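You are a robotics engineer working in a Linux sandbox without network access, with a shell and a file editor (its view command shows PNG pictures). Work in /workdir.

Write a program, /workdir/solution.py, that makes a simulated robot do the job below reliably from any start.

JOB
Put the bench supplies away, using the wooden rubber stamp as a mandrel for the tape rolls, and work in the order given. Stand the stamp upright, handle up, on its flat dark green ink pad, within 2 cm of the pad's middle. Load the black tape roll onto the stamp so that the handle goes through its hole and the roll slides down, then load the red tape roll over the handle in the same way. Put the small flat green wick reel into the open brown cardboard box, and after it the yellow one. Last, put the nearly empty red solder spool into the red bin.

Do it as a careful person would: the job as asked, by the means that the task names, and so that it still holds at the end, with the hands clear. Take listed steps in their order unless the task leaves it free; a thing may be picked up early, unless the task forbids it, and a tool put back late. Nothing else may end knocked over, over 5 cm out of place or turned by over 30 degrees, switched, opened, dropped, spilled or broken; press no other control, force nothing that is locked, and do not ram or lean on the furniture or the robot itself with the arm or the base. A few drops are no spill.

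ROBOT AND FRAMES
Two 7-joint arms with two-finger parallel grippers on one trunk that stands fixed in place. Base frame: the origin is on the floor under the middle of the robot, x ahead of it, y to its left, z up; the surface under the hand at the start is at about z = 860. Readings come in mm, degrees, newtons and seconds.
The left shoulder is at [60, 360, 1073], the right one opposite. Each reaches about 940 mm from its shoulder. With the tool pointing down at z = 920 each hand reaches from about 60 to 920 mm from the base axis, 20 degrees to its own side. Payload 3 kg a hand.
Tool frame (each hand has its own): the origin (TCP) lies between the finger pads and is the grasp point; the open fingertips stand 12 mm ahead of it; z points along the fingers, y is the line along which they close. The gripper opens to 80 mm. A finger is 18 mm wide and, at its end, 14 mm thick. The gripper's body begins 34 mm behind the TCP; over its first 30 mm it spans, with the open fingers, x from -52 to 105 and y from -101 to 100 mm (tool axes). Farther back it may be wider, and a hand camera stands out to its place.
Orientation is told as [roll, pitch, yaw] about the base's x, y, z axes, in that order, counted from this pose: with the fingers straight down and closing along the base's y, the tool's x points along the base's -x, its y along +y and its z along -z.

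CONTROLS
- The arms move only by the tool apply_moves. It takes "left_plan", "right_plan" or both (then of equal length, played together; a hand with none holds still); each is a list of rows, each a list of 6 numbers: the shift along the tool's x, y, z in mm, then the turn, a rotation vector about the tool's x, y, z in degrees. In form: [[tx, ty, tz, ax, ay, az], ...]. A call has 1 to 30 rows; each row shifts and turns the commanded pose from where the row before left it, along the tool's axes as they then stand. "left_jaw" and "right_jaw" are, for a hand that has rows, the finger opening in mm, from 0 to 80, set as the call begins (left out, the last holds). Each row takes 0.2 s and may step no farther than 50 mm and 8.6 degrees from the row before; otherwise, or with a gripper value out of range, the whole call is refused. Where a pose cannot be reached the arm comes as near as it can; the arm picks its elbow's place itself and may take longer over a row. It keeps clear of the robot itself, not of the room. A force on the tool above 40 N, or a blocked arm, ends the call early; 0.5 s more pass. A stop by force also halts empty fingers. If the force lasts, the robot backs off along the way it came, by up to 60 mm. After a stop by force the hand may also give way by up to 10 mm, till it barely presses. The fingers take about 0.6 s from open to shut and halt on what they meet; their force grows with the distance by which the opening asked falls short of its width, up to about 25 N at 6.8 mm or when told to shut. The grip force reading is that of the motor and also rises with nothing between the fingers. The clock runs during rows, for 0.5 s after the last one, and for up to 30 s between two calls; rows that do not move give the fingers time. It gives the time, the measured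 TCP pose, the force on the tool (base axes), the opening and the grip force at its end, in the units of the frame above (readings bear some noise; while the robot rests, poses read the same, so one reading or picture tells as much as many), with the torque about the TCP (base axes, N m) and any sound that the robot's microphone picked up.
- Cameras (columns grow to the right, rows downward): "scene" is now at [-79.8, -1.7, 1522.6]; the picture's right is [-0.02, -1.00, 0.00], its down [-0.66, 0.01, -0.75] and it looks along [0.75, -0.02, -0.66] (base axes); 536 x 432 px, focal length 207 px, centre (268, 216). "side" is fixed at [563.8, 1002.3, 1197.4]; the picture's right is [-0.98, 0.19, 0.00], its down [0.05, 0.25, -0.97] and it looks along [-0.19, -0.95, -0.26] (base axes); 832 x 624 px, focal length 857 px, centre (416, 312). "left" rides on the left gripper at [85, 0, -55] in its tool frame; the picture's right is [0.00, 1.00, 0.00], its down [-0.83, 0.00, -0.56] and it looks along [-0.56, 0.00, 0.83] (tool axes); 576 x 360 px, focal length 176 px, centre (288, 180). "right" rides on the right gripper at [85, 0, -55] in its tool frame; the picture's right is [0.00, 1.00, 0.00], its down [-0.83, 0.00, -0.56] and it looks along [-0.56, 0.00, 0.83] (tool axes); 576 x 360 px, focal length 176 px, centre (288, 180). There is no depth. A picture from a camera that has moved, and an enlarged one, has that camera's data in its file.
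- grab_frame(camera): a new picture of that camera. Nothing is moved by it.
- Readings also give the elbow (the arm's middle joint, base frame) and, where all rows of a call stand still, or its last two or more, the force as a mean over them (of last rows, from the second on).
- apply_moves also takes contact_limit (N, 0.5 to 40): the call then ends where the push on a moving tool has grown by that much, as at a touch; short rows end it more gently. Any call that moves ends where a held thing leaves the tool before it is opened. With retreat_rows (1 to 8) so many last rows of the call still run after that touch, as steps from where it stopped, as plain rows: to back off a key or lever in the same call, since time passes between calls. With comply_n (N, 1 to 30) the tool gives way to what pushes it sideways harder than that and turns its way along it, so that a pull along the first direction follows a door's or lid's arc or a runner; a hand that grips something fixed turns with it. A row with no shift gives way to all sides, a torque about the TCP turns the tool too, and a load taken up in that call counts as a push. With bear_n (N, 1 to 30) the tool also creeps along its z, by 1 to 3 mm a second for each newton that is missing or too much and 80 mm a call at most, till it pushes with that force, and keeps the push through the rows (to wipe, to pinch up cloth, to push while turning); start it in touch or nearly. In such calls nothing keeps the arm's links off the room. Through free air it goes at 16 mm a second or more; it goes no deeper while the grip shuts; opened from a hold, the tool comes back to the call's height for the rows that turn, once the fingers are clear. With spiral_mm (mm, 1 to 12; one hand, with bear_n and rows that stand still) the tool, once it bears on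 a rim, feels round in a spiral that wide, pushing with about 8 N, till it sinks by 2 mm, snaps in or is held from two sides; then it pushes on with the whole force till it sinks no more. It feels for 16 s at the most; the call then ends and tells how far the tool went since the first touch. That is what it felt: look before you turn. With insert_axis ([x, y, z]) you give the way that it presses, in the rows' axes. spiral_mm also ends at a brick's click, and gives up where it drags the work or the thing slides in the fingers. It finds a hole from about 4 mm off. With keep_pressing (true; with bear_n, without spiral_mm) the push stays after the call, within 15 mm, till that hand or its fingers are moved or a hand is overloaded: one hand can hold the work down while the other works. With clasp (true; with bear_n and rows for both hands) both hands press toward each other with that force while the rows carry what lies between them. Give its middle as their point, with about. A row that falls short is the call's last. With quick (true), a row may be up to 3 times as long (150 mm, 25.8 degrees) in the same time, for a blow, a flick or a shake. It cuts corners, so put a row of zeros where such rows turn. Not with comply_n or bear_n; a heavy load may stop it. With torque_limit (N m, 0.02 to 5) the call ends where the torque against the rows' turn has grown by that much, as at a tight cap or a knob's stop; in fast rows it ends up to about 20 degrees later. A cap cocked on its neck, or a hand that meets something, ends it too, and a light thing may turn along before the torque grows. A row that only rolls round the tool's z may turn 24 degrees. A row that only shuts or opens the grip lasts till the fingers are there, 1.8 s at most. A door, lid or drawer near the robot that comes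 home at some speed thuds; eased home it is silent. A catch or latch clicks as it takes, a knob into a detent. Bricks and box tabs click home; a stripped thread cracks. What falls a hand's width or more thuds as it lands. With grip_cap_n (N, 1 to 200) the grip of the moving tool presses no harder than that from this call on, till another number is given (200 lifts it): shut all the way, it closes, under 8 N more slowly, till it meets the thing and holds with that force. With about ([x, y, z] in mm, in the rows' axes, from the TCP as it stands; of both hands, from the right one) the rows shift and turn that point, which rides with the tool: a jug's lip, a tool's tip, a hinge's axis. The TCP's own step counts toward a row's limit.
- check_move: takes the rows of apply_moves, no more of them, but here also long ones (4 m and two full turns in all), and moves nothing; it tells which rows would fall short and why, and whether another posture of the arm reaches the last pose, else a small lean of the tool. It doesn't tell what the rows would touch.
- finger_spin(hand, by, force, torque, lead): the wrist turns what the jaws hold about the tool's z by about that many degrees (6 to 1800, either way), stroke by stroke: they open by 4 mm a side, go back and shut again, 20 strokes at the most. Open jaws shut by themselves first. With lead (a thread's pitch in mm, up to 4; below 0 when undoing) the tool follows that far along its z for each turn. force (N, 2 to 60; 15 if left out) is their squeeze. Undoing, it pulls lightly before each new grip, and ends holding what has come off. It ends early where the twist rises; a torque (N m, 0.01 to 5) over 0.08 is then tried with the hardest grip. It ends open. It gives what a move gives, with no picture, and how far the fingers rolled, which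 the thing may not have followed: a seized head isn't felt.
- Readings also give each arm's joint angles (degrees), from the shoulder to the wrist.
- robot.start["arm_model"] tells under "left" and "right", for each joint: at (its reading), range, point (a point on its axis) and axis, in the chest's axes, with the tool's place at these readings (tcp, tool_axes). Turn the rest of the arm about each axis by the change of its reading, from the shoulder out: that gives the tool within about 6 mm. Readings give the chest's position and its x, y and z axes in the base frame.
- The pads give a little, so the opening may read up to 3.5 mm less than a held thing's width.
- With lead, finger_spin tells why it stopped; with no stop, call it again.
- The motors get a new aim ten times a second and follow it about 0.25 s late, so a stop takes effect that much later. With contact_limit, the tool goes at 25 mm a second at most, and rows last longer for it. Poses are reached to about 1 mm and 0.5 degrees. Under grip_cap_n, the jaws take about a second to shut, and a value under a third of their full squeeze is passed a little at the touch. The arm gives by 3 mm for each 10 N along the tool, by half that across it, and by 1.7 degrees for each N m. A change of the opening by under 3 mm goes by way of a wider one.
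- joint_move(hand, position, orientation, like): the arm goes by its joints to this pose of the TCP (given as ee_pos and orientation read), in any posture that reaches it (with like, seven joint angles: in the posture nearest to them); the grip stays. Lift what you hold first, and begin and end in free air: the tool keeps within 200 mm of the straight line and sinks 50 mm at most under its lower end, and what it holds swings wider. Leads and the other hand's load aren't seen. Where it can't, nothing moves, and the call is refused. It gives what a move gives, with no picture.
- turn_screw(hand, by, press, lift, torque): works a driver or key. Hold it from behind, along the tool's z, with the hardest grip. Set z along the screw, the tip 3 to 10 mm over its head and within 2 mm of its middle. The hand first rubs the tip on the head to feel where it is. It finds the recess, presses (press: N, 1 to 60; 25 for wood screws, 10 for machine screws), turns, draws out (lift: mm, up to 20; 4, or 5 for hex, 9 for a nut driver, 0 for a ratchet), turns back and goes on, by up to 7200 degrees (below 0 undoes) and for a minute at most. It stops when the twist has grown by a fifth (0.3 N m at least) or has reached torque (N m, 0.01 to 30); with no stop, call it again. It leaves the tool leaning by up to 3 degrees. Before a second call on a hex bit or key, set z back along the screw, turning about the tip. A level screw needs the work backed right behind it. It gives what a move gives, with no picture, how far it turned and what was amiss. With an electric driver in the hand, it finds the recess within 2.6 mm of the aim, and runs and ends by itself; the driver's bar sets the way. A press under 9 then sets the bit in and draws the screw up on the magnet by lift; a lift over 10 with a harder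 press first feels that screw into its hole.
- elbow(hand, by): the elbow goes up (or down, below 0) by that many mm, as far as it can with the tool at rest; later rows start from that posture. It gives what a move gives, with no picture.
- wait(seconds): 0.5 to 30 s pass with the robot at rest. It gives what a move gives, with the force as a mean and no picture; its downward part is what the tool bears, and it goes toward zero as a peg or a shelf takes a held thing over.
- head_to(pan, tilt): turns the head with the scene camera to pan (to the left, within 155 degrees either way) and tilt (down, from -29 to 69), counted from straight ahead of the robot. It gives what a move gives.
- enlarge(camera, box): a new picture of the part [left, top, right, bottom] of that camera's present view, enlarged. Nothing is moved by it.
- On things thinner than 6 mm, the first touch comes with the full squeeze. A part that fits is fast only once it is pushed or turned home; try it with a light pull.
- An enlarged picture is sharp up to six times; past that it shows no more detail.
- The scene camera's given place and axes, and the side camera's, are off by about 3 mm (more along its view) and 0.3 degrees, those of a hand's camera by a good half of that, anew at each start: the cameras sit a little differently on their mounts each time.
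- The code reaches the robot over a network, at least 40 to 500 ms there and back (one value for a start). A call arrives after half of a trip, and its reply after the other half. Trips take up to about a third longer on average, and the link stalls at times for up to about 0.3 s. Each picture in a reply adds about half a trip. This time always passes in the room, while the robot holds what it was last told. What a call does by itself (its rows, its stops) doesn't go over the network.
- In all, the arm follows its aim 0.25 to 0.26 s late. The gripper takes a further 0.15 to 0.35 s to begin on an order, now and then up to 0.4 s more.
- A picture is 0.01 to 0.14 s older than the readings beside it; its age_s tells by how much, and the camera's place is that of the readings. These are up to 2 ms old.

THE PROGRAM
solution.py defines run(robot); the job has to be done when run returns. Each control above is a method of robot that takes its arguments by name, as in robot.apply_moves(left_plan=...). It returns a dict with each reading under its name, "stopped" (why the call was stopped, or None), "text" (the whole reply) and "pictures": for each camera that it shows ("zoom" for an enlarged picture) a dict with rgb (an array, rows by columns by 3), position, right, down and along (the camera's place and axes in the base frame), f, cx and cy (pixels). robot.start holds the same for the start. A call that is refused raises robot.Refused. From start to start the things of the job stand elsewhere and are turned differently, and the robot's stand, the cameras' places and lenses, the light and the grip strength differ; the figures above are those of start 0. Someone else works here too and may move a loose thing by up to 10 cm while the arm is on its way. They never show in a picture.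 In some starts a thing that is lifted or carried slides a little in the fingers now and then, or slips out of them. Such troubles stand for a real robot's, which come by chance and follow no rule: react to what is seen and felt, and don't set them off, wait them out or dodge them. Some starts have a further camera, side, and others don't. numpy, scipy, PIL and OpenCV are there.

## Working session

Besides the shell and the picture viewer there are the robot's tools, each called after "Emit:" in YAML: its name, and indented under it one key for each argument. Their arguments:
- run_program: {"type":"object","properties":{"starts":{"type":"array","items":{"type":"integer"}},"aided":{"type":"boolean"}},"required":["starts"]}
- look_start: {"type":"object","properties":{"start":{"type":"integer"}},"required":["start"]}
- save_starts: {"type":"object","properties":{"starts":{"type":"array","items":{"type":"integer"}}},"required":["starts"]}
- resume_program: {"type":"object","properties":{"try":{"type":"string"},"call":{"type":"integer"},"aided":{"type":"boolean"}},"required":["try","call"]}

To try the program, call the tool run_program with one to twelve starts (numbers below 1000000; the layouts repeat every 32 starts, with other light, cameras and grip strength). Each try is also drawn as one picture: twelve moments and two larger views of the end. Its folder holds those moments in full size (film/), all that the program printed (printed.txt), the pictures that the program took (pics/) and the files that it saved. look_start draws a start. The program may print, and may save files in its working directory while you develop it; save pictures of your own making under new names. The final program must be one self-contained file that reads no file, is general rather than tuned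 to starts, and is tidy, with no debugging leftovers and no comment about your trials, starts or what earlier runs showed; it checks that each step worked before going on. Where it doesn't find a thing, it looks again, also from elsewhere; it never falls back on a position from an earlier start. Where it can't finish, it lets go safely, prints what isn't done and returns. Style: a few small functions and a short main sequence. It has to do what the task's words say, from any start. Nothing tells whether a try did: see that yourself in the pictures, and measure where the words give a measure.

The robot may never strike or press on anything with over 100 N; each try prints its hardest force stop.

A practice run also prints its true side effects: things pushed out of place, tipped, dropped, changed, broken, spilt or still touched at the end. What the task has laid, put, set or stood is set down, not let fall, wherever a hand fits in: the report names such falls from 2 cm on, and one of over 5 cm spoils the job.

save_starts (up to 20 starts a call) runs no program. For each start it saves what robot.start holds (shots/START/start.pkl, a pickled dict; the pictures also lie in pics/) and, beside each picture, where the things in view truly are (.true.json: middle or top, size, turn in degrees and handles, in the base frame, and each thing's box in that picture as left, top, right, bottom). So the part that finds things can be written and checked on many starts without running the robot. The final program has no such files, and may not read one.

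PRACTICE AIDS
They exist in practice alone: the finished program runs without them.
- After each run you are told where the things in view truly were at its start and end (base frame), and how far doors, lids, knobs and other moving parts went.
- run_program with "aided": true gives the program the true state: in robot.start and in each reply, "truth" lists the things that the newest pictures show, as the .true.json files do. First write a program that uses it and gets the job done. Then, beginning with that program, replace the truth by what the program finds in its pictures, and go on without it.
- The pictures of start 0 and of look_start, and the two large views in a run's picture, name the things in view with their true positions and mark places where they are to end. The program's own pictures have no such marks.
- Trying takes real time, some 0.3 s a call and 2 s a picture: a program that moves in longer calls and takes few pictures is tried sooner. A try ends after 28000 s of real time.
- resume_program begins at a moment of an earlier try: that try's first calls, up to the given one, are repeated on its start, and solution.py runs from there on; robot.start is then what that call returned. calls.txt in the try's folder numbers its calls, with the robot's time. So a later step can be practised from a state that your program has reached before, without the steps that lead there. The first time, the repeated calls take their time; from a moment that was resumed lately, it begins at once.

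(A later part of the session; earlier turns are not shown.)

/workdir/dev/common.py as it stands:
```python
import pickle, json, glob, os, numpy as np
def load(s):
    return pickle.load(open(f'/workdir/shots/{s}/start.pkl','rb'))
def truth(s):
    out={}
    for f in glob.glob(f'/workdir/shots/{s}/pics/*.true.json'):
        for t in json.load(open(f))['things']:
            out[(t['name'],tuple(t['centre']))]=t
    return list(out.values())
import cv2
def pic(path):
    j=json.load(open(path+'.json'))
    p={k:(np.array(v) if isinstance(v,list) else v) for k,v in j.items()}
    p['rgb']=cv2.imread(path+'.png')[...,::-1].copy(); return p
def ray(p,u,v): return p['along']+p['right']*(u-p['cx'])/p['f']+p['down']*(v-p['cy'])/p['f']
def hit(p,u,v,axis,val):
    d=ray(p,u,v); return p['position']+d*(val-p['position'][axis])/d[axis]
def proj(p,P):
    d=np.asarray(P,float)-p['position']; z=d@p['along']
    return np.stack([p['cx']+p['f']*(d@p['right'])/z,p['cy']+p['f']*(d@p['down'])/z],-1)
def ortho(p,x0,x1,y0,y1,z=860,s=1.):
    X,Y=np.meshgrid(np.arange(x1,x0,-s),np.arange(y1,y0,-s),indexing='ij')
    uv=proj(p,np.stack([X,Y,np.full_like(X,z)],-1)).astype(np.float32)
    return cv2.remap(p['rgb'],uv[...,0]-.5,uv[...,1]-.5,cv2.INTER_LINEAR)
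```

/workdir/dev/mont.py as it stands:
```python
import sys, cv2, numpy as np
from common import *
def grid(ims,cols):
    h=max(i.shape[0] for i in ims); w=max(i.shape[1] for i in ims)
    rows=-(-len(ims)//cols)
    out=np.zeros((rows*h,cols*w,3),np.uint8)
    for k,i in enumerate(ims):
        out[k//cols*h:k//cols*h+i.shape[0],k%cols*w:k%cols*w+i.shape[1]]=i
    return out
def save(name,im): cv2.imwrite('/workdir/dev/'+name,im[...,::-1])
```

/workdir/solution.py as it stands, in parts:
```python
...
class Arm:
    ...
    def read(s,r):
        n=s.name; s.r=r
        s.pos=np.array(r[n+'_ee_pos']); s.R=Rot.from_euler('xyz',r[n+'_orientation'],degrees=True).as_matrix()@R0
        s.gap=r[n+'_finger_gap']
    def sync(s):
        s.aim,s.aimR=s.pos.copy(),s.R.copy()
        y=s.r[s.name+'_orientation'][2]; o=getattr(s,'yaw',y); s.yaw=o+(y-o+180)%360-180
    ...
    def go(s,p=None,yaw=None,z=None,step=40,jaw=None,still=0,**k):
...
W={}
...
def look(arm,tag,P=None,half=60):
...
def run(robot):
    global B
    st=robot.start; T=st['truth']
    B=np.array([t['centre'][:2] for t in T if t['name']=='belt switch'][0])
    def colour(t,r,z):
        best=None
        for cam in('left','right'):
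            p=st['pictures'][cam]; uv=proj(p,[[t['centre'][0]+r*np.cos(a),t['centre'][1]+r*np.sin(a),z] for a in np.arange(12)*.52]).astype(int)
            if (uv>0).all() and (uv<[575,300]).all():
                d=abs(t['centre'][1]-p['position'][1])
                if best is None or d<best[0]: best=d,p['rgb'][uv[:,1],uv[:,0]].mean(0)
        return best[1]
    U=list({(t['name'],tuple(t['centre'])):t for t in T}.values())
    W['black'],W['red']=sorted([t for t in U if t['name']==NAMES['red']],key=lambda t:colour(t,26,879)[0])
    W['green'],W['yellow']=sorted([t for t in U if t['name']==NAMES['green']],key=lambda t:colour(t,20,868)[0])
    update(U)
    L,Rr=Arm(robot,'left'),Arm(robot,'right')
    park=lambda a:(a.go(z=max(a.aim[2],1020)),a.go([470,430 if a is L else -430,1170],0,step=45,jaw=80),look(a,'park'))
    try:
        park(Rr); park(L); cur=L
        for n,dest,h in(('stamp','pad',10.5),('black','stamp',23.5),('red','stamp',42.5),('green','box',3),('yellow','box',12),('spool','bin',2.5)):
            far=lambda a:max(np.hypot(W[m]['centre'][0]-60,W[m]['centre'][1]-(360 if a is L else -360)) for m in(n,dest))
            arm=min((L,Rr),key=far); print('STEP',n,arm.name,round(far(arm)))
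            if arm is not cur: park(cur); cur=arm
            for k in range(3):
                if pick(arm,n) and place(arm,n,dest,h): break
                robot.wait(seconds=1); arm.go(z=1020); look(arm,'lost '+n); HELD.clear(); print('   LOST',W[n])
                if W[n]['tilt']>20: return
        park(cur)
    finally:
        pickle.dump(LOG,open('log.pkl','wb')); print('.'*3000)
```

```bash
cd /workdir; f(){ cut -c1-190 | sed 's/\[(.stops.*//' ; }; echo ==2; sed -n '/STEP black/,/STEP red/p' runs/005_start2/printed.txt | f; sed -n '/STEP spool/,$p' runs/005_start2/printed.txt | f | head -12; echo ==6; sed -n '/STEP stamp/,/STEP black/p' runs/005_start6/printed.txt | f;  sed -n '/STEP green/,/STEP yellow/p' runs/005_start6/printed.txt | head -7 | cut -c1-420; echo ==1; sed -n '/STEP black/,/STEP red/p' runs/005_start1/printed.txt | f | head -14;  sed -n '/STEP yellow/,/STEP sp/p' runs/005_start1/printed.txt | f | head -8; echo; grep -h held runs/005*/printed.txt | grep -v 'tilt [01] ' | grep -v left
```

```text
==2
STEP black left 646
   yaw -29.0 clear 17.9
  35.0 left go [ 620.  162. 1000.] -29 err [ 0.  -1.4 -1.4] [-0.1, 0.2, -29.6] gap 79.4 F [-0.5, -0.5, 0.1] 0.1  
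  36.8 left go [620. 162. 904.] -29 err [-0.3 -0.9 -1.4] [0.0, 0.3, -29.4] gap 79.4 F [0.4, 0.8, -0.5] 0.0  
  38.8 left go [620. 162. 877.] -29 err [ 0.3  0.3 -0.1] [0.0, 0.3, -29.4] gap 79.4 F [0.0, -1.0, -0.3] 0.0  
  40.7 left go [620. 162. 877.] -29 err [ 0.4  0.2 -0.1] [0.0, 0.2, -29.4] gap 60.1 F [1.0, 0.0, -0.1] 42.1  
  42.1 left go [620. 162. 907.] -29 err [-0.3 -0.7 -0.5] [0.0, 0.2, -29.4] gap 60.1 F [0.1, 0.3, -0.4] 42.2  
   held black [-0.4 -0.1  7.5] tilt 0 yaw 20.0
   yaw 2.0 clear 32.0
  43.6 left go [620. 162. 962.] -29 err [ 0.6 -0.2 -1.5] [0.0, 0.2, -29.3] gap 60.1 F [-0.1, 0.0, -0.7] 41.9  
  45.8 left go [682.  61. 962.] 2 err [0.4 0.9 0.8] [-0.1, 0.1, 2.5] gap 0.0 F [-0.1, -0.2, 0.9] 32.6 stopped in row 5 (left hand): the held thing left the tool; the commanded pose is now th
  48.5 left go [ 682.4   61.9 1020. ] 2 err [-0.3  1.  -0.4] [-0.2, 0.1, 2.4] gap 0.0 F [1.0, 0.0, -0.9] 32.3  
   held black [ 26.2  63.8 150.4] tilt 0 yaw 3.0
   LOST {'name': 'insulating tape', 'centre': [653.0, 125.0, 869.0], 'size': [62.0, 62.0, 19.0], 'yaw': 5.0, 'tilt': 0, 'foot_top_z': [860.0, 879.0]}
   yaw 38.0 clear 11.4
  50.4 left go [ 653.  125. 1000.] 38 err [ 1.4 -0.4  2.9] [0.0, -0.1, 38.3] gap 80.2 F [-0.2, -0.3, 0.6] 0.1  
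  52.0 left go [653. 125. 904.] 38 err [ 0.7 -1.   3.2] [0.0, -0.1, 38.3] gap 80.2 F [0.9, 0.4, 1.8] 0.0  
   MOVED black [653.0, 125.0, 869.0] 5.0 -> [656.0, 192.0, 869.0] 3.0 0
   yaw 39.0 clear -0.8
  53.5 left go [653. 125. 990.] 38 err [2.1 1.7 1.5] [0.1, 0.0, 38.4] gap 80.2 F [0.0, -0.6, -0.6] 0.0  
  54.5 left go [ 656.  192. 1000.] 39 err [ 1.5 -1.4 -0.8] [-0.1, -0.1, 39.3] gap 80.2 F [1.1, -0.2, -0.2] 0.1  
  56.1 left go [656. 192. 904.] 39 err [ 0.  -0.8 -1. ] [0.0, -0.2, 39.4] gap 80.2 F [-0.4, -0.6, 1.1] 0.1  
  57.5 left go [656. 192. 877.] 39 err [ 0.7 -0.2 20.4] [0.0, -0.3, 39.4] gap 80.2 F [0.8, -0.2, 0.5] 0.0 stopped in row 3 (left hand): the force on the tool changed by as much as was asked;
   yaw 39.0 clear -0.8
  58.9 left go [656. 192. 990.] 39 err [ 1.1  0.2 -0.2] [0.0, -0.2, 39.4] gap 80.2 F [0.8, 0.2, 0.1] 0.0  
  59.8 left go [ 656.  192. 1000.] 39 err [ 0.3 -0.8  0. ] [0.0, -0.2, 39.3] gap 80.2 F [-0.3, 0.6, -0.3] 0.1  
  61.4 left go [656. 192. 904.] 39 err [-0.4  0.8 -1. ] [0.0, -0.2, 39.3] gap 80.2 F [-0.4, -0.1, 0.6] 0.1  
  62.9 left go [656. 192. 877.] 39 err [ 0.3  0.3 20.2] [0.0, -0.2, 39.4] gap 80.2 F [0.9, 0.6, 0.4] 0.0 stopped in row 3 (left hand): the force on the tool changed by as much as was asked; 
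   yaw 39.0 clear -0.8
  64.2 left go [656. 192. 990.] 39 err [-0.3 -1.1  1.4] [0.0, -0.2, 39.3] gap 80.2 F [-0.1, -0.4, 0.2] 0.0  
  65.1 left go [ 656.  192. 1000.] 39 err [-0.3 -1.   1.6] [0.0, -0.2, 39.4] gap 80.2 F [0.8, -0.4, -0.7] 0.1  
  66.7 left go [656. 192. 904.] 39 err [0.  1.5 1.9] [0.0, -0.1, 39.4] gap 80.2 F [-1.1, -0.6, 0.1] 0.0  
  68.3 left go [656. 192. 877.] 39 err [ 0.1  0.5 20.3] [0.0, -0.3, 39.4] gap 80.2 F [-0.5, -0.2, 1.1] 0.0 stopped in row 4 (left hand): the force on the tool changed by as much as was asked
  71.3 left go [ 656.  192. 1020.] 39 err [-1.3  0.1  1.9] [0.0, -0.2, 39.4] gap 80.2 F [-0.4, 0.1, -1.2] 0.0  
   LOST {'name': 'insulating tape', 'centre': [656.0, 192.0, 869.0], 'size': [62.0, 62.0, 19.0], 'yaw': 3.0, 'tilt': 0, 'foot_top_z': [860.0, 879.0]}
   yaw 39.0 clear -0.8
  72.5 left go [ 656.  192. 1000.] 39 err [ 1.  -0.1  1.6] [0.0, -0.1, 39.4] gap 80.2 F [-0.5, -1.1, -0.6] 0.0  
  74.2 left go [656. 192. 904.] 39 err [3.  0.6 1.2] [0.0, -0.1, 39.3] gap 80.2 F [-0.2, -0.6, -1.2] 0.1  
  75.8 left go [656. 192. 877.] 39 err [ 1.8 -0.3 20.4] [0.0, -0.4, 39.3] gap 80.2 F [0.4, -0.5, 1.0] 0.1 stopped in row 4 (left hand): the force on the tool changed by as much as was asked;
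   yaw 39.0 clear -0.8
  77.1 left go [656. 192. 990.] 39 err [ 2.   1.6 -0.4] [0.0, -0.2, 39.4] gap 80.2 F [0.3, 0.1, -0.2] 0.0  
  78.0 left go [ 656.  192. 1000.] 39 err [ 1.1  0.3 -0.5] [0.0, -0.2, 39.4] gap 80.2 F [0.3, 0.1, -0.3] 0.0  
  79.6 left go [656. 192. 904.] 39 err [-0.4  1.5  1. ] [0.0, -0.1, 39.4] gap 80.2 F [-0.3, 0.8, -0.4] 0.1  
  81.2 left go [656. 192. 877.] 39 err [ 0.2  0.  20. ] [-0.1, -0.3, 39.4] gap 80.2 F [-0.2, 0.8, 0.4] 0.0 stopped in row 4 (left hand): the force on the tool changed by as much as was asked
   yaw 39.0 clear -0.8
  82.5 left go [656. 192. 990.] 39 err [ 1.8 -1.6 -1.5] [0.0, -0.2, 39.4] gap 80.2 F [-0.8, -0.7, 0.2] 0.1  
  83.4 left go [ 656.  192. 1000.] 39 err [ 0.9 -1.5 -1.4] [0.0, -0.2, 39.3] gap 80.2 F [0.0, 0.5, -0.4] 0.2  
  85.0 left go [656. 192. 904.] 39 err [ 0.3 -0.2 -1.6] [0.0, -0.1, 39.4] gap 80.2 F [0.0, 0.2, 0.6] 0.0  
  86.5 left go [656. 192. 877.] 39 err [ 0.4 -0.6 20. ] [0.0, -0.3, 39.4] gap 80.2 F [0.0, -0.7, 0.0] 0.1 stopped in row 3 (left hand): the force on the tool changed by as much as was asked;
   yaw 39.0 clear -0.8
  87.8 left go [656. 192. 990.] 39 err [-0.8  1.2  0.5] [0.0, -0.1, 39.4] gap 80.2 F [-0.2, -0.4, -0.1] 0.1  
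  88.6 left go [ 656.  192. 1000.] 39 err [-0.7  1.2  1.1] [0.0, -0.2, 39.4] gap 80.2 F [0.4, 0.5, -0.7] 0.1  
  90.3 left go [656. 192. 904.] 39 err [0.4 4.  0.2] [0.0, -0.1, 39.4] gap 80.2 F [0.6, -0.1, 0.5] 0.1  
  91.8 left go [656. 192. 877.] 39 err [ 0.4  2.1 20.6] [-0.1, -0.3, 39.4] gap 80.2 F [-0.1, -0.8, 1.6] 0.1 stopped in row 4 (left hand): the force on the tool changed by as much as was aske
  94.9 left go [ 656.  192. 1020.] 39 err [0.1 0.2 1.2] [0.0, -0.2, 39.3] gap 80.2 F [-0.1, 0.7, 0.7] 0.1  
   LOST {'name': 'insulating tape', 'centre': [656.0, 192.0, 869.0], 'size': [62.0, 62.0, 19.0], 'yaw': 3.0, 'tilt': 0, 'foot_top_z': [860.0, 879.0]}
STEP red left 646
STEP spool right 487
   yaw 26.0 clear 16.0
 180.6 right go [ 478. -202. 1000.] 26 err [-3.8  2.6 -0.7] [0.2, 0.2, 26.1] gap 79.6 F [-0.7, 0.5, -0.4] 0.1  
 182.1 right go [ 478. -202.  927.] 26 err [-4.6  1.9  2. ] [0.0, 0.0, 25.8] gap 79.6 F [-0.7, -0.5, 0.1] 0.0  
 183.9 right go [ 478. -202.  902.] 26 err [-4.6  4.  -0.4] [0.0, 0.0, 25.8] gap 79.6 F [0.3, -0.2, -0.4] 0.1  
 186.1 right go [ 478. -202.  902.] 26 err [-4.4  3.8 -0.4] [0.1, 0.0, 25.8] gap 61.2 F [-0.1, 0.7, 0.6] 42.3  
   MOVED spool [478.0, -202.0, 881.0] 76.0 -> [476.0, -197.0, 881.0] 76.0 0
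 187.5 right go [ 478. -202.  932.] 26 err [-4.1  3.4 -0.1] [0.0, 0.0, 25.8] gap 61.2 F [0.0, 0.2, -1.5] 42.5  
   held spool [-2.2 -0.4 20.9] tilt 0 yaw 50.0
   yaw 38.0 clear 5.2
 189.0 right go [ 478. -202.  987.] 26 err [-3.9  2.  -1.7] [0.1, 0.0, 25.8] gap 61.2 F [0.9, -0.2, 0.2] 42.5  
 191.6 right go [ 564.6 -475.5  987. ] 38 err [-3.6  5.  -2. ] [-0.1, 0.0, 37.5] gap 60.8 F [0.2, -0.3, -0.8] 41.6  
==6
STEP stamp right 763
   7.3 left go [ 470.  430. 1170.] 0 err [0.3 0.3 1.1] [0.0, 0.0, 0.0] gap 80.1 F [0.2, 0.2, -0.1] 0.0  
   8.1 left go [ 470.  430. 1170.] 0 err [0.3 0.2 1. ] [0.0, 0.0, 0.0] gap 80.1 F [0.3, 0.4, 0.6] 0.1  
   yaw -0.0 clear 36.4
  12.2 right go [ 724.  -57. 1000.] 0 err [ 0.5 -1.8  0. ] [0.0, 0.1, -0.6] gap 50.1 F [0.7, -0.4, 0.9] 0.0  
  14.1 right go [724. -57. 945.] 0 err [ 1.  -2.5  0.1] [0.0, 0.2, -0.5] gap 50.1 F [0.2, 0.7, 0.8] 0.1  
  17.2 right go [724. -57. 889.] 0 err [-0.6  0.1  0.3] [0.0, 0.2, -0.5] gap 50.1 F [-0.9, 1.2, 0.3] 0.1  
  18.8 right go [724. -57. 889.] 0 err [-0.3 -0.1  0.7] [0.0, 0.2, -0.5] gap 11.0 F [-0.1, 0.2, -0.1] 25.6  
  20.2 right go [724. -57. 919.] 0 err [0.  0.1 1.4] [0.0, 0.2, -0.5] gap 10.9 F [-0.4, -0.5, -0.2] 26.2  
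   held stamp [ 0.  -0.1 -0.6] tilt 0 yaw -138.0
   yaw 2.0 clear 17.5
  21.5 right go [724. -57. 974.] 0 err [ 0.   1.1 -1.6] [0.0, 0.2, -0.5] gap 10.9 F [0.3, 0.3, -0.7] 26.0  
  23.6 right go [716.  105.1 974. ] 2 err [ 0.2 -9.3  0.2] [0.0, -0.1, 2.3] gap 10.9 F [-0.3, -0.7, -0.1] 25.8  
   held stamp [-0.8  0.2 -0.8] tilt 0 yaw -137.0
   held stamp [-0.8  0.2 -0.8] tilt 0 yaw -137.0
  25.4 right go [666. 103. 974.] 2 err [-0.8 -8.3 -0.1] [0.0, -0.2, 2.3] gap 10.7 F [0.3, -0.3, -0.4] 26.2  
   held stamp [-0.8 -0.7 -0.1] tilt 0 yaw -137.0
  26.2 right go [666. 103. 974.] 2 err [-0.9 -8.4 -0.5] [0.0, -0.1, 2.3] gap 10.7 F [0.7, 0.0, -1.1] 25.9  
  30.4 right go [666.  103.  903.5] 2 err [-1.2 -9.5  0.5] [0.0, -0.2, 2.3] gap 10.7 F [-0.2, 1.0, -0.2] 25.9  
  32.4 right go [666.  103.  895.5] 2 err [-0.2 -9.7  4.4] [0.0, -0.1, 2.3] gap 10.7 F [-0.5, -0.4, 0.0] 25.7 stopped in row 7 (right hand): the force on the tool changed by as much as was a
   held stamp [-0.2 -0.3 -0.1] tilt 0 yaw -137.0
  34.2 right go [666.  103.  899.9] 2 err [-1.  -9.6  0.1] [0.0, -0.1, 2.3] gap 49.8 F [-0.2, 0.0, 0.2] 0.1  
   opened {'name': 'rubber stamp', 'centre': [665.0, 91.0, 900.0], 'size': [40.0, 26.0, 60.0], 'yaw': -134.0, 'tilt': 0, 'foot_top_z': [870.0, 930.0]}
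  35.9 right go [666. 103. 990.] 2 err [ -1.3 -10.6  -0.4] [0.0, -0.1, 2.3] gap 49.8 F [0.1, 0.2, -0.2] 0.0  
   RESULT stamp {'name': 'rubber stamp', 'centre': [665.0, 91.0, 900.0], 'size': [40.0, 26.0, 60.0], 'yaw': -134.0, 'tilt': 0, 'foot_top_z': [870.0, 930.0]} [666.0, 103.0, 865.0]
STEP black left 662
STEP green right 694
  99.0 left go [ 665.   91. 1020.] 1 err [ 0.3 -0.8  1.1] [0.0, 0.1, 1.0] gap 79.6 F [0.0, -0.3, -0.5] 0.0  
 101.6 left go [ 470.  430. 1170.] 0 err [-3.1 -0.2 -1. ] [-0.3, 0.1, 0.3] gap 79.6 F [0.0, -0.4, 0.1] 0.0  
   yaw 41.0 clear 17.7
 105.7 right go [ 657.   -6. 1000.] 41 err [ -5.  -10.3  -1. ] [-0.2, 0.0, 40.9] gap 65.6 F [-0.4, -0.1, 0.3] 0.0  
 107.1 right go [657.  -6. 894.] 41 err [-2.5 -8.7 -0.3] [-0.3, -0.1, 40.8] gap 65.6 F [-0.3, 0.6, 1.5] 0.1  
 108.7 right go [657.   -6.  873.5] 41 err [-1.8 -7.8 -1.2] [-0.1, -0.1, 40.9] gap 65.5 F [-0.2, -1.3, 2.2] 0.0  
==1
STEP black left 677
   yaw 1.0 clear 52.6
  32.4 left go [ 581.  230. 1000.] 1 err [ 0.5 -0.2  1.2] [-0.3, -0.3, 0.9] gap 80.1 F [-0.5, -0.4, 0.0] 0.1  
  33.7 left go [581. 230. 904.] 1 err [-1.3 -0.7  0.5] [-0.2, -0.1, 1.0] gap 80.1 F [0.5, -0.7, 0.3] 0.0  
   MOVED black [581.0, 230.0, 869.0] 132.0 -> [595.0, 164.0, 869.0] 128.0 0
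   yaw -0.0 clear 40.2
  35.0 left go [581. 230. 990.] 1 err [0.4 0.2 2.6] [-0.2, -0.2, 1.0] gap 80.1 F [0.5, -0.2, 0.2] 0.0  
  35.9 left go [ 595.  164. 1000.] 0 err [0.1 0.  2. ] [-0.1, -0.1, 0.1] gap 80.1 F [-0.1, 1.2, 0.3] 0.0  
   MOVED black [595.0, 164.0, 869.0] 128.0 -> [602.0, 133.0, 869.0] 128.0 0
   yaw 2.0 clear 27.2
  36.9 left go [ 602.  133. 1000.] 2 err [-1.1  1.4  0.8] [0.0, 0.0, 2.3] gap 80.1 F [0.1, 0.5, 0.9] 0.0  
  38.2 left go [602. 133. 904.] 2 err [-1.2  1.6  1.5] [0.0, 0.0, 2.3] gap 80.1 F [-0.1, 0.5, -0.1] 0.0  
  40.0 left go [602. 133. 877.] 2 err [-0.9  0.1 -0.5] [0.0, 0.0, 2.3] gap 80.1 F [-0.3, 0.1, 0.2] 0.1  
  41.9 left go [602. 133. 877.] 2 err [-0.9  0.1 -0.6] [0.0, 0.0, 2.3] gap 61.0 F [-0.8, 0.7, -0.2] 30.2  
STEP yellow right 630
   yaw 2.0 clear 42.8
 109.0 right go [ 497.  -82. 1000.] 2 err [-1.7  4.2  0.3] [0.2, 0.0, 2.5] gap 65.8 F [-0.7, 0.2, 0.5] 0.1  
 110.3 right go [497. -82. 894.] 2 err [-1.3  4.5 -1. ] [0.2, 0.2, 2.4] gap 65.8 F [-0.1, 0.3, 0.3] 0.0  
 112.0 right go [497.  -82.  873.5] 2 err [-2.4  3.2  0. ] [0.2, 0.2, 2.4] gap 65.8 F [-0.9, 1.0, 0.4] 0.1  
 114.0 right go [497.  -82.  873.5] 2 err [-1.6  3.1  0.1] [0.2, 0.1, 2.4] gap 44.0 F [-0.7, 0.0, -0.1] 29.7  
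   MOVED yellow [497.0, -82.0, 864.0] 31.0 -> [497.0, -79.0, 865.0] 30.0 0
 115.4 right go [497.  -82.  903.5] 2 err [-1.8  2.6  1. ] [0.2, 0.1, 2.4] gap 44.0 F [-0.2, 1.0, 0.9] 30.2  
```

```bash
cd /workdir; for d in runs/005*; do echo $d; grep -E '^   held' $d/printed.txt | awk '{n=$2; $1="";$2=""; if(n!=p){printf "\n %s:",n; p=n}; printf " %s",$0}' | sed 's/tilt /t/g; s/ yaw [-0-9.]*//g; s/  */ /g' | cut -c1-170; echo; done; sed -n '/STEP green/,/STEP yellow/p' runs/005_start6/printed.txt | sed -n 8,9p | cut -c1-420
cd dev; python3 -c "
from mont import *
L=pickle.load(open('../runs/005_start2/log.pkl','rb'))
a=[e for e in L if 'black' in e['tag']]
print([e['tag'] for e in a][:16])
ims=[a[i]['pic']['rgb'] for i in (9,11)]
L=pickle.load(open('../runs/005_start6/log.pkl','rb'))
a=[e for e in L if 'green' in e['tag']]
ims+=[a[i]['pic']['rgb'] for i in (2,3)]
for s in (9,16):
    im=load(s)['pictures']['side']['rgb']; ims.append(cv2.resize(im[250:610,0:576],(576,360)))
save('m1.png',grid(ims,3))
"
```

```text
runs/005_start1

 stamp: [-0.3 0.2 -1.3] t0 [-0.5 0.4 -1.1] t0 [-0.5 0.4 -1.1] t0 [-0.4 -0.2 -0.8] t0 [ 0. -0.4 -0.7] t0
 black: [-0.6 -0.2 7.3] t0 [-1.2 -0.3 7. ] t0 [-1.2 -0.3 8. ] t0 [-1.3 -0. 6.6] t0 [-1.1 -0.2 7.2] t0
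 red: [-0.7 0. 7.8] t0 [-0.2 0.6 7.8] t0 [-0.2 -0.4 7.8] t0 [-1. 0.5 7.6] t0 [-0.4 -0. 8. ] t0
 green: [-3. 0.3 9. ] t0 [-3.4 -0.1 8.3] t0 [-3.4 -0.1 8.3] t0 [-3.7 0.1 8.5] t0 [-3. -0.4 8.3] t0
 yellow: [-1.8 0.3 8.5] t0 [-2. 0.3 8.5] t0 [-2. 0.3 8.5] t0 [-1.2 0.4 8.9] t0 [-1.2 -0.2 8.4] t0
 spool: [-0.9 0.2 23.6] t0 [-0.8 -0.1 23.4] t0 [-0.8 -0.1 23.4] t0 [-1.3 -0.6 23.5] t0 [-0.9 0.1 23.1] t0

runs/005_start2

 stamp: [-1.5 1. -0.8] t0 [-0.6 0.3 -0.7] t0 [-0.6 0.3 -0.7] t0 [-0.1 -0.2 0.1] t0 [-0.4 -0. 0.1] t0
 black: [-0.4 -0.1 7.5] t0 [ 26.2 63.8 150.4] t0
 red: [-0.6 0.2 7.5] t0 [ 0.1 -1.1 8.3] t0 [ 0. -0.1 8.3] t0 [-0.3 -0. 8. ] t0 [-0.8 -0.4 8. ] t0
 green: [-4.9 0.4 7.5] t0 [-4.7 0.1 7.2] t0 [-5.3 -0.7 8.2] t0 [-4.9 -0.3 7.6] t0 [-5.7 -0.1 7.6] t0
 yellow: [-1.7 0.1 9.4] t0 [-1.1 -0. 10. ] t0 [-1.1 -0. 10. ] t0 [-2. -0.1 10.1] t0 [-1.5 0.4 11. ] t0
 spool: [-2.2 -0.4 20.9] t0 [-2.5 0. 21. ] t0 [-2.5 0. 21. ] t0 [-2.9 -0.6 20.6] t0 [-2.6 0.4 20.7] t0

runs/005_start3

 stamp: [-1. 0. -0.8] t0 [-1. 0.3 0. ] t0 [-1. 0.3 0. ] t0 [-0.9 0.2 -0.2] t0 [-0.7 0. 0.1] t0
 black: [0.7 0.1 6.9] t0 [0. 0. 6.8] t0 [0. 0. 7.8] t0 [-0.5 -0.4 6.9] t0 [0.7 0.3 7.2] t0
 red: [-0.8 0.4 6.9] t0 [-0.7 -0.1 7.1] t0 [-0.7 -0.1 7.1] t0 [-0.7 -0.2 7.2] t0 [-0.7 0.6 6.6] t0
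 green: [-0.1 0.6 11.4] t0 [-1.5 0.2 11.2] t0 [-1.5 0.2 11.2] t0 [-0.3 0.2 10.7] t0 [-0.7 0.5 10.5] t0
 yellow: [ 0.5 -0.3 8.8] t0 [1. 1.1 7.8] t0 [1. 1.1 7.8] t0 [ 0.9 -0.3 9.1] t0 [ 0.6 -0.6 8.3] t0
 spool: [ 1.4 -0.1 20.1] t0 [ 1.5 -0.1 21.4] t0 [ 1.5 -0.1 21.4] t0 [ 1.3 -0.5 20.8] t0 [ 1.6 -0.1 20.5] t0

runs/005_start4

 stamp: [-0.3 0.1 -1.7] t0 [-0.4 -0.5 -2.2] t0 [-0.4 -0.5 -2.2] t0 [ 0.2 0.3 -2.1] t0 [-0.1 0.3 -1.9] t0
 black: [-1.4 -0.1 6.6] t0 [-1. -0.7 7.1] t0 [-1. -0.7 7.1] t0 [-1.2 -0.1 6.9] t0 [-1.5 0. 6.9] t0
 red: [ -0.1 -12.5 36.9] t0 [ 0. -12.6 152.6] t0 [1. 0.4 5.5] t0 [1.7 0.6 5.4] t0 [1.7 0.6 5.4] t0 [0.2 0.2 5.7] t0 [ 0.7 -0. 6. ] t0
 green: [ 2.5 0.4 10.9] t0 [ 2.3 0.1 10.8] t0 [ 2.3 0.1 10.8] t0 [ 2.2 0.4 10.5] t0 [ 2.1 0.6 10.1] t0
 yellow: [-0.1 0. 8.9] t0 [-0.4 -0.2 9. ] t0 [-0.4 -0.2 9. ] t0 [-0.1 0.2 8.7] t0 [ 0.3 -0.2 8.4] t0
 spool: [ 0.1 -0.2 22.7] t0 [-0.1 -0. 21.6] t0 [-0.1 -0. 21.6] t0 [-0.8 0.2 22.1] t0 [-0.4 -0.2 22.1] t0

runs/005_start5

 stamp: [ 0.2 -0.4 -1.2] t0 [ 0.3 -0.8 -1.2] t0 [ 0.3 -0.8 -1.2] t0 [ 0.2 0.4 -1.7] t0 [-0. 0.3 -1. ] t0
 black: [-0.1 -0.5 7.2] t0 [ 0.3 -0.7 7.7] t0 [ 0.3 -0.7 7.7] t0 [-0.4 -0.5 7.4] t0 [ 0.2 -0.1 7.6] t0
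 red: [ 1.5 -0.5 6.2] t0 [ 1.6 -0.1 7.7] t0 [ 1.6 -0.1 7.7] t0 [0.7 0.2 6.5] t0 [1.5 0.1 6.8] t0
 green: [-1.4 0.6 9.2] t0 [-1. 0.2 8.7] t0 [-1. 0.2 8.7] t0 [-1.4 -0.4 8.6] t0 [-1.5 -0.4 8.4] t0
 yellow: [-0.2 0.6 9.4] t0 [-0.5 0.5 8.6] t0 [-0.5 0.5 8.6] t0 [-0.8 0.4 8.7] t0 [-0.8 0.3 9.3] t0
 spool: [-1.2 0.1 21.6] t0 [-0.7 0.2 22. ] t0 [-0.7 0.2 22. ] t0 [-0.6 0.3 20.5] t0 [-0.8 0.4 21.4] t0

runs/005_start6

 stamp: [ 0. -0.1 -0.6] t0 [-0.8 0.2 -0.8] t0 [-0.8 0.2 -0.8] t0 [-0.8 -0.7 -0.1] t0 [-0.2 -0.3 -0.1] t0
 black: [1. 0.5 9.3] t0 [ 0.3 -0.6 9.6] t0 [ 0.3 -0.6 10.6] t0 [0.6 0. 9.6] t0 [ 0.5 -0.4 9.7] t0
 red: [0.5 0.2 7.7] t0 [ -0.4 1.5 148.7] t0 [0.2 0.1 6.6] t0 [ 1. -0.6 6.3] t0 [ 1. -1.6 6.3] t0 [0.4 0.2 6.2] t0 [ 0.4 -0.3 6.6] t0
 green: [0.5 0. 9.2] t0 [ 0.1 -0.6 9.5] t0 [ 0.1 -0.6 9.5] t0 [ 0.2 -0.3 9.5] t0 [0.7 0. 8.9] t0
 yellow: [-1.5 0.2 7.8] t1 [-0.2 -0.8 8.7] t1 [-0.2 -0.8 8.7] t1 [-0.7 -0. 8. ] t1 [ 0. -0.5 7.7] t1
 spool: [ 1.2 0.2 18.3] t0 [ 0.9 -0.3 19.8] t0 [ 0.9 -0.3 19.8] t0 [ 0.3 0.5 18.4] t0 [ 0.3 0.1 18.9] t0

 109.8 right go [657.   -6.  873.5] 41 err [-1.8 -8.2 -1.3] [0.0, 0.0, 40.8] gap 60.5 F [0.6, -0.6, 1.0] 0.7 stopped in row 1 (right hand): the force on the tool passed its limit at 40 N (the reading [('stops so far', '1, the hardest at 40 N')]
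   MOVED green [657.0, -6.0, 864.0] -110.0 -> [660.0, -10.0, 864.0] -111.0 0
['hoverfull black', 'hover black', 'near black', 'gripped black', 'lifted black', 'lost black', 'hoverfull black', 'hover black', 'near black', 'hoverfull black', 'hover black', 'near black', 'hoverfull black', 'hover black', 'near black', 'hoverfull black']
```

View /workdir/dev/m1.png

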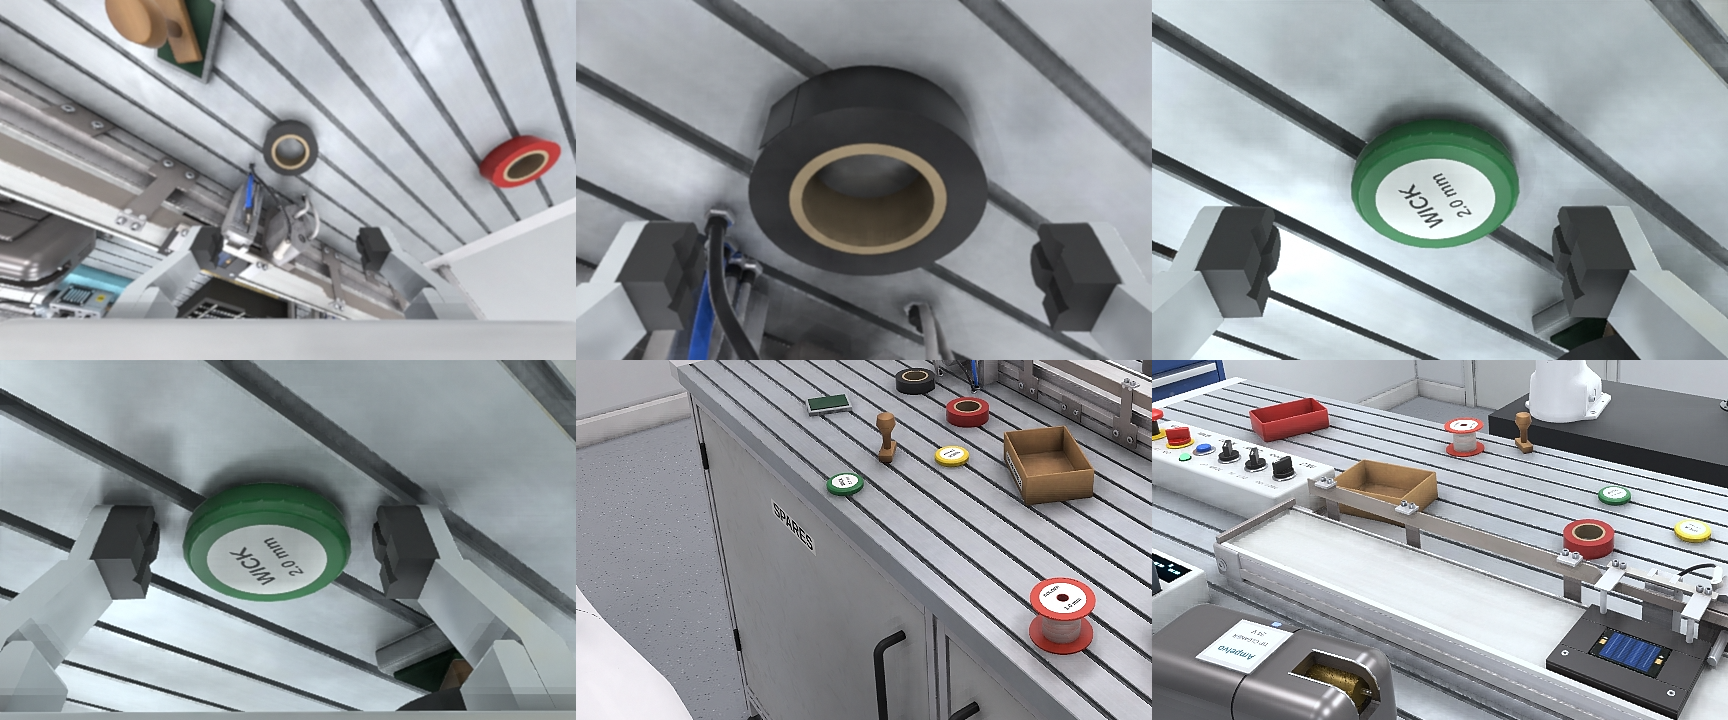

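```bash
cd /workdir/dev; cat > fix.py <<'E'
from mont import *
import itertools
def Bof(s): return np.array([x for x in truth(s) if x['name']=='belt switch'][0]['centre'][:2]+[860.])
def drawbox(im,p,B,b,k,o,col):
    P=np.array(list(itertools.product(b[0:2],b[2:4],(0,b[4]))))+B
    uv=(proj(p,P)-o)*k
    for i in range(8):
        for j in range(i):
            if bin(i^j).count('1')==1: cv2.line(im,tuple(uv[i].astype(int)),tuple(uv[j].astype(int)),col,1,cv2.LINE_AA)
boxes=[(-20,40,512,548,75),(-20,40,580,625,75),(40,160,70,1130,72),(-55,55,-325,35,52)]
ims=[]
for s in range(22):
    p=load(s)['pictures']['side']; B=Bof(s); c=B+[20,570,40]
    uv=proj(p,c); d=(c-p['position'])@p['along']; h=p['f']*110/d
    if 20<uv[0]<812 and 20<uv[1]<604:
        k=215/h; o=uv-h
        im=cv2.warpAffine(p['rgb'],np.array([[k,0,-o[0]*k+k/2],[0,k,-o[1]*k+k/2]]),(430,430),flags=cv2.INTER_CUBIC)
        for b in boxes[:2]: drawbox(im,p,B,b,k,o,(255,0,255))
        cv2.putText(im,f"{s} {(p['position']-B).round()}",(4,16),0,.55,(0,200,0),2); ims.append(im)
print(len(ims)); save('m1.png',grid(ims[:12],4))
E
python3 fix.py
```

```text
18
```

View /workdir/dev/m1.png

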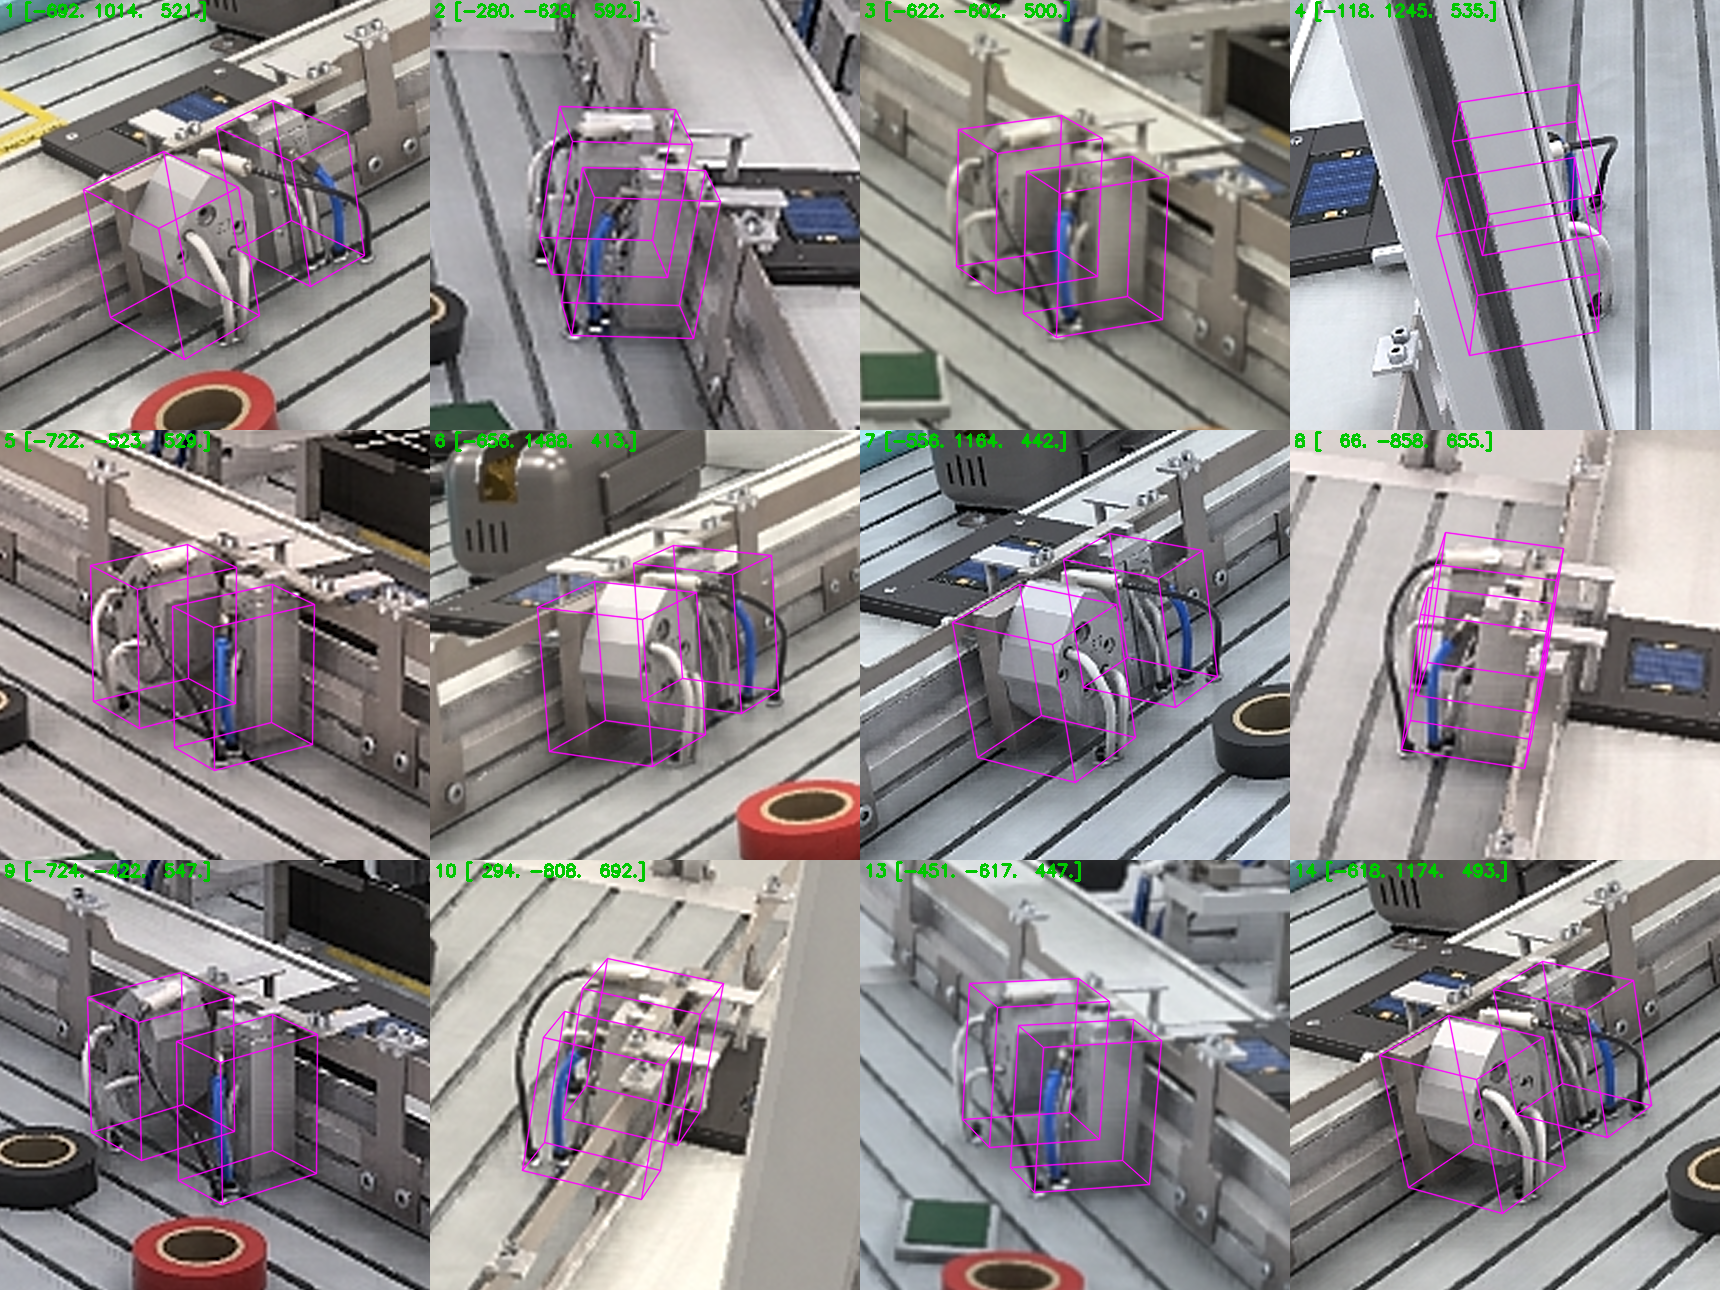

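```bash
cd /workdir; cp solution.py dev/aided1.py; python3 - <<'E'
s=open('dev/aided1.py').read()
i=s.index("    try:\n        park(Rr)")
s=s[:i]+'''    park(Rr)
    def exact(a,p,yaw,**k):
        p=np.array(p,float); a.sync(); a.go(p,yaw,**k)
        for i in range(4):
            e=p-a.pos
            if np.linalg.norm(e)<.6: break
            a.go(a.aim+e)
    if abs(B[1]+295)<1 and abs(B[0]-775)<1 and W['stamp']['centre'][1]>100:
        out=[]
        def probe(a,x,y,low=45):
            exact(a,[B[0]+x,B[1]+y,860+12+95],0,jaw=0)
            st=a.go(z=860+12+low,step=3,contact_limit=3)
            out.append((x,y,round(a.pos[2]-872,1),bool(st),(a.pos[:2]-B).round(1)))
            a.go(z=860+12+95)
        L.go(z=1050); L.go([B[0]-50,B[1]+530,1000],0)
        for y in(480,505,530,565,600,640):
            for x in(-40,-28,-16,0,20): probe(L,x,y)
        for y in(250,300,400,450):
            for x in(25,37,50): probe(L,x,y)
        park(L)
        Rr.go([B[0]-50,B[1]+100,1000],0)
        for x,y in((-70,0),(-62,0),(-54,0),(-30,0),(-30,42),(-30,50),(-30,58),(25,100),(40,100),(55,100),(40,70),(40,150),(55,150)): probe(Rr,x,y,40)
        for o in out: print('PROBE',o)
    else:
        L.go(z=1050); c=W['stamp']['centre']; L.go([c[0],c[1],990],0,jaw=50); time.sleep(3); L.go(z=945); time.sleep(4); look(L,'x',np.array(c),150)
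        pad=W['pad']['centre']
        for k in range(16):
            mode=k%4; c=W['stamp']['centre']; yaw=[0,25,-25,-40][k//4]
            if W['stamp']['tilt']>5: break
            L.go(z=960); exact(L,[c[0],c[1],960],yaw,jaw=50); L.go(z=c[2]+10,step=10); exact(L,[c[0],c[1],c[2]-1],yaw,step=4)
            L.go(jaw=0,still=1,grip_cap_n=8 if mode==2 else 200); L.go(z=950,step=15)
            exact(L,[pad[0],pad[1],950],0); L.go(z=905,step=10); L.go(z=896,step=1,contact_limit=2)
            p0=L.pos.copy()
            if mode==1: L.go(jaw=15,still=2)
            if mode==3: L.go(jaw=0,still=3,grip_cap_n=3)
            L.go(jaw=50,still=2); L.go(z=960,step=20); look(L,'x',np.array(pad),60)
            print('RELEASE',mode,yaw,(np.array(W['stamp']['centre'])-p0).round(1),W['stamp']['yaw'],W['stamp']['tilt'])
    print('.'*2000)
'''
s=s.replace("print('.'*2000)","print('\\n'*3000)")
open('solution.py','w').write(s)
E
```

```text
(no output)
```

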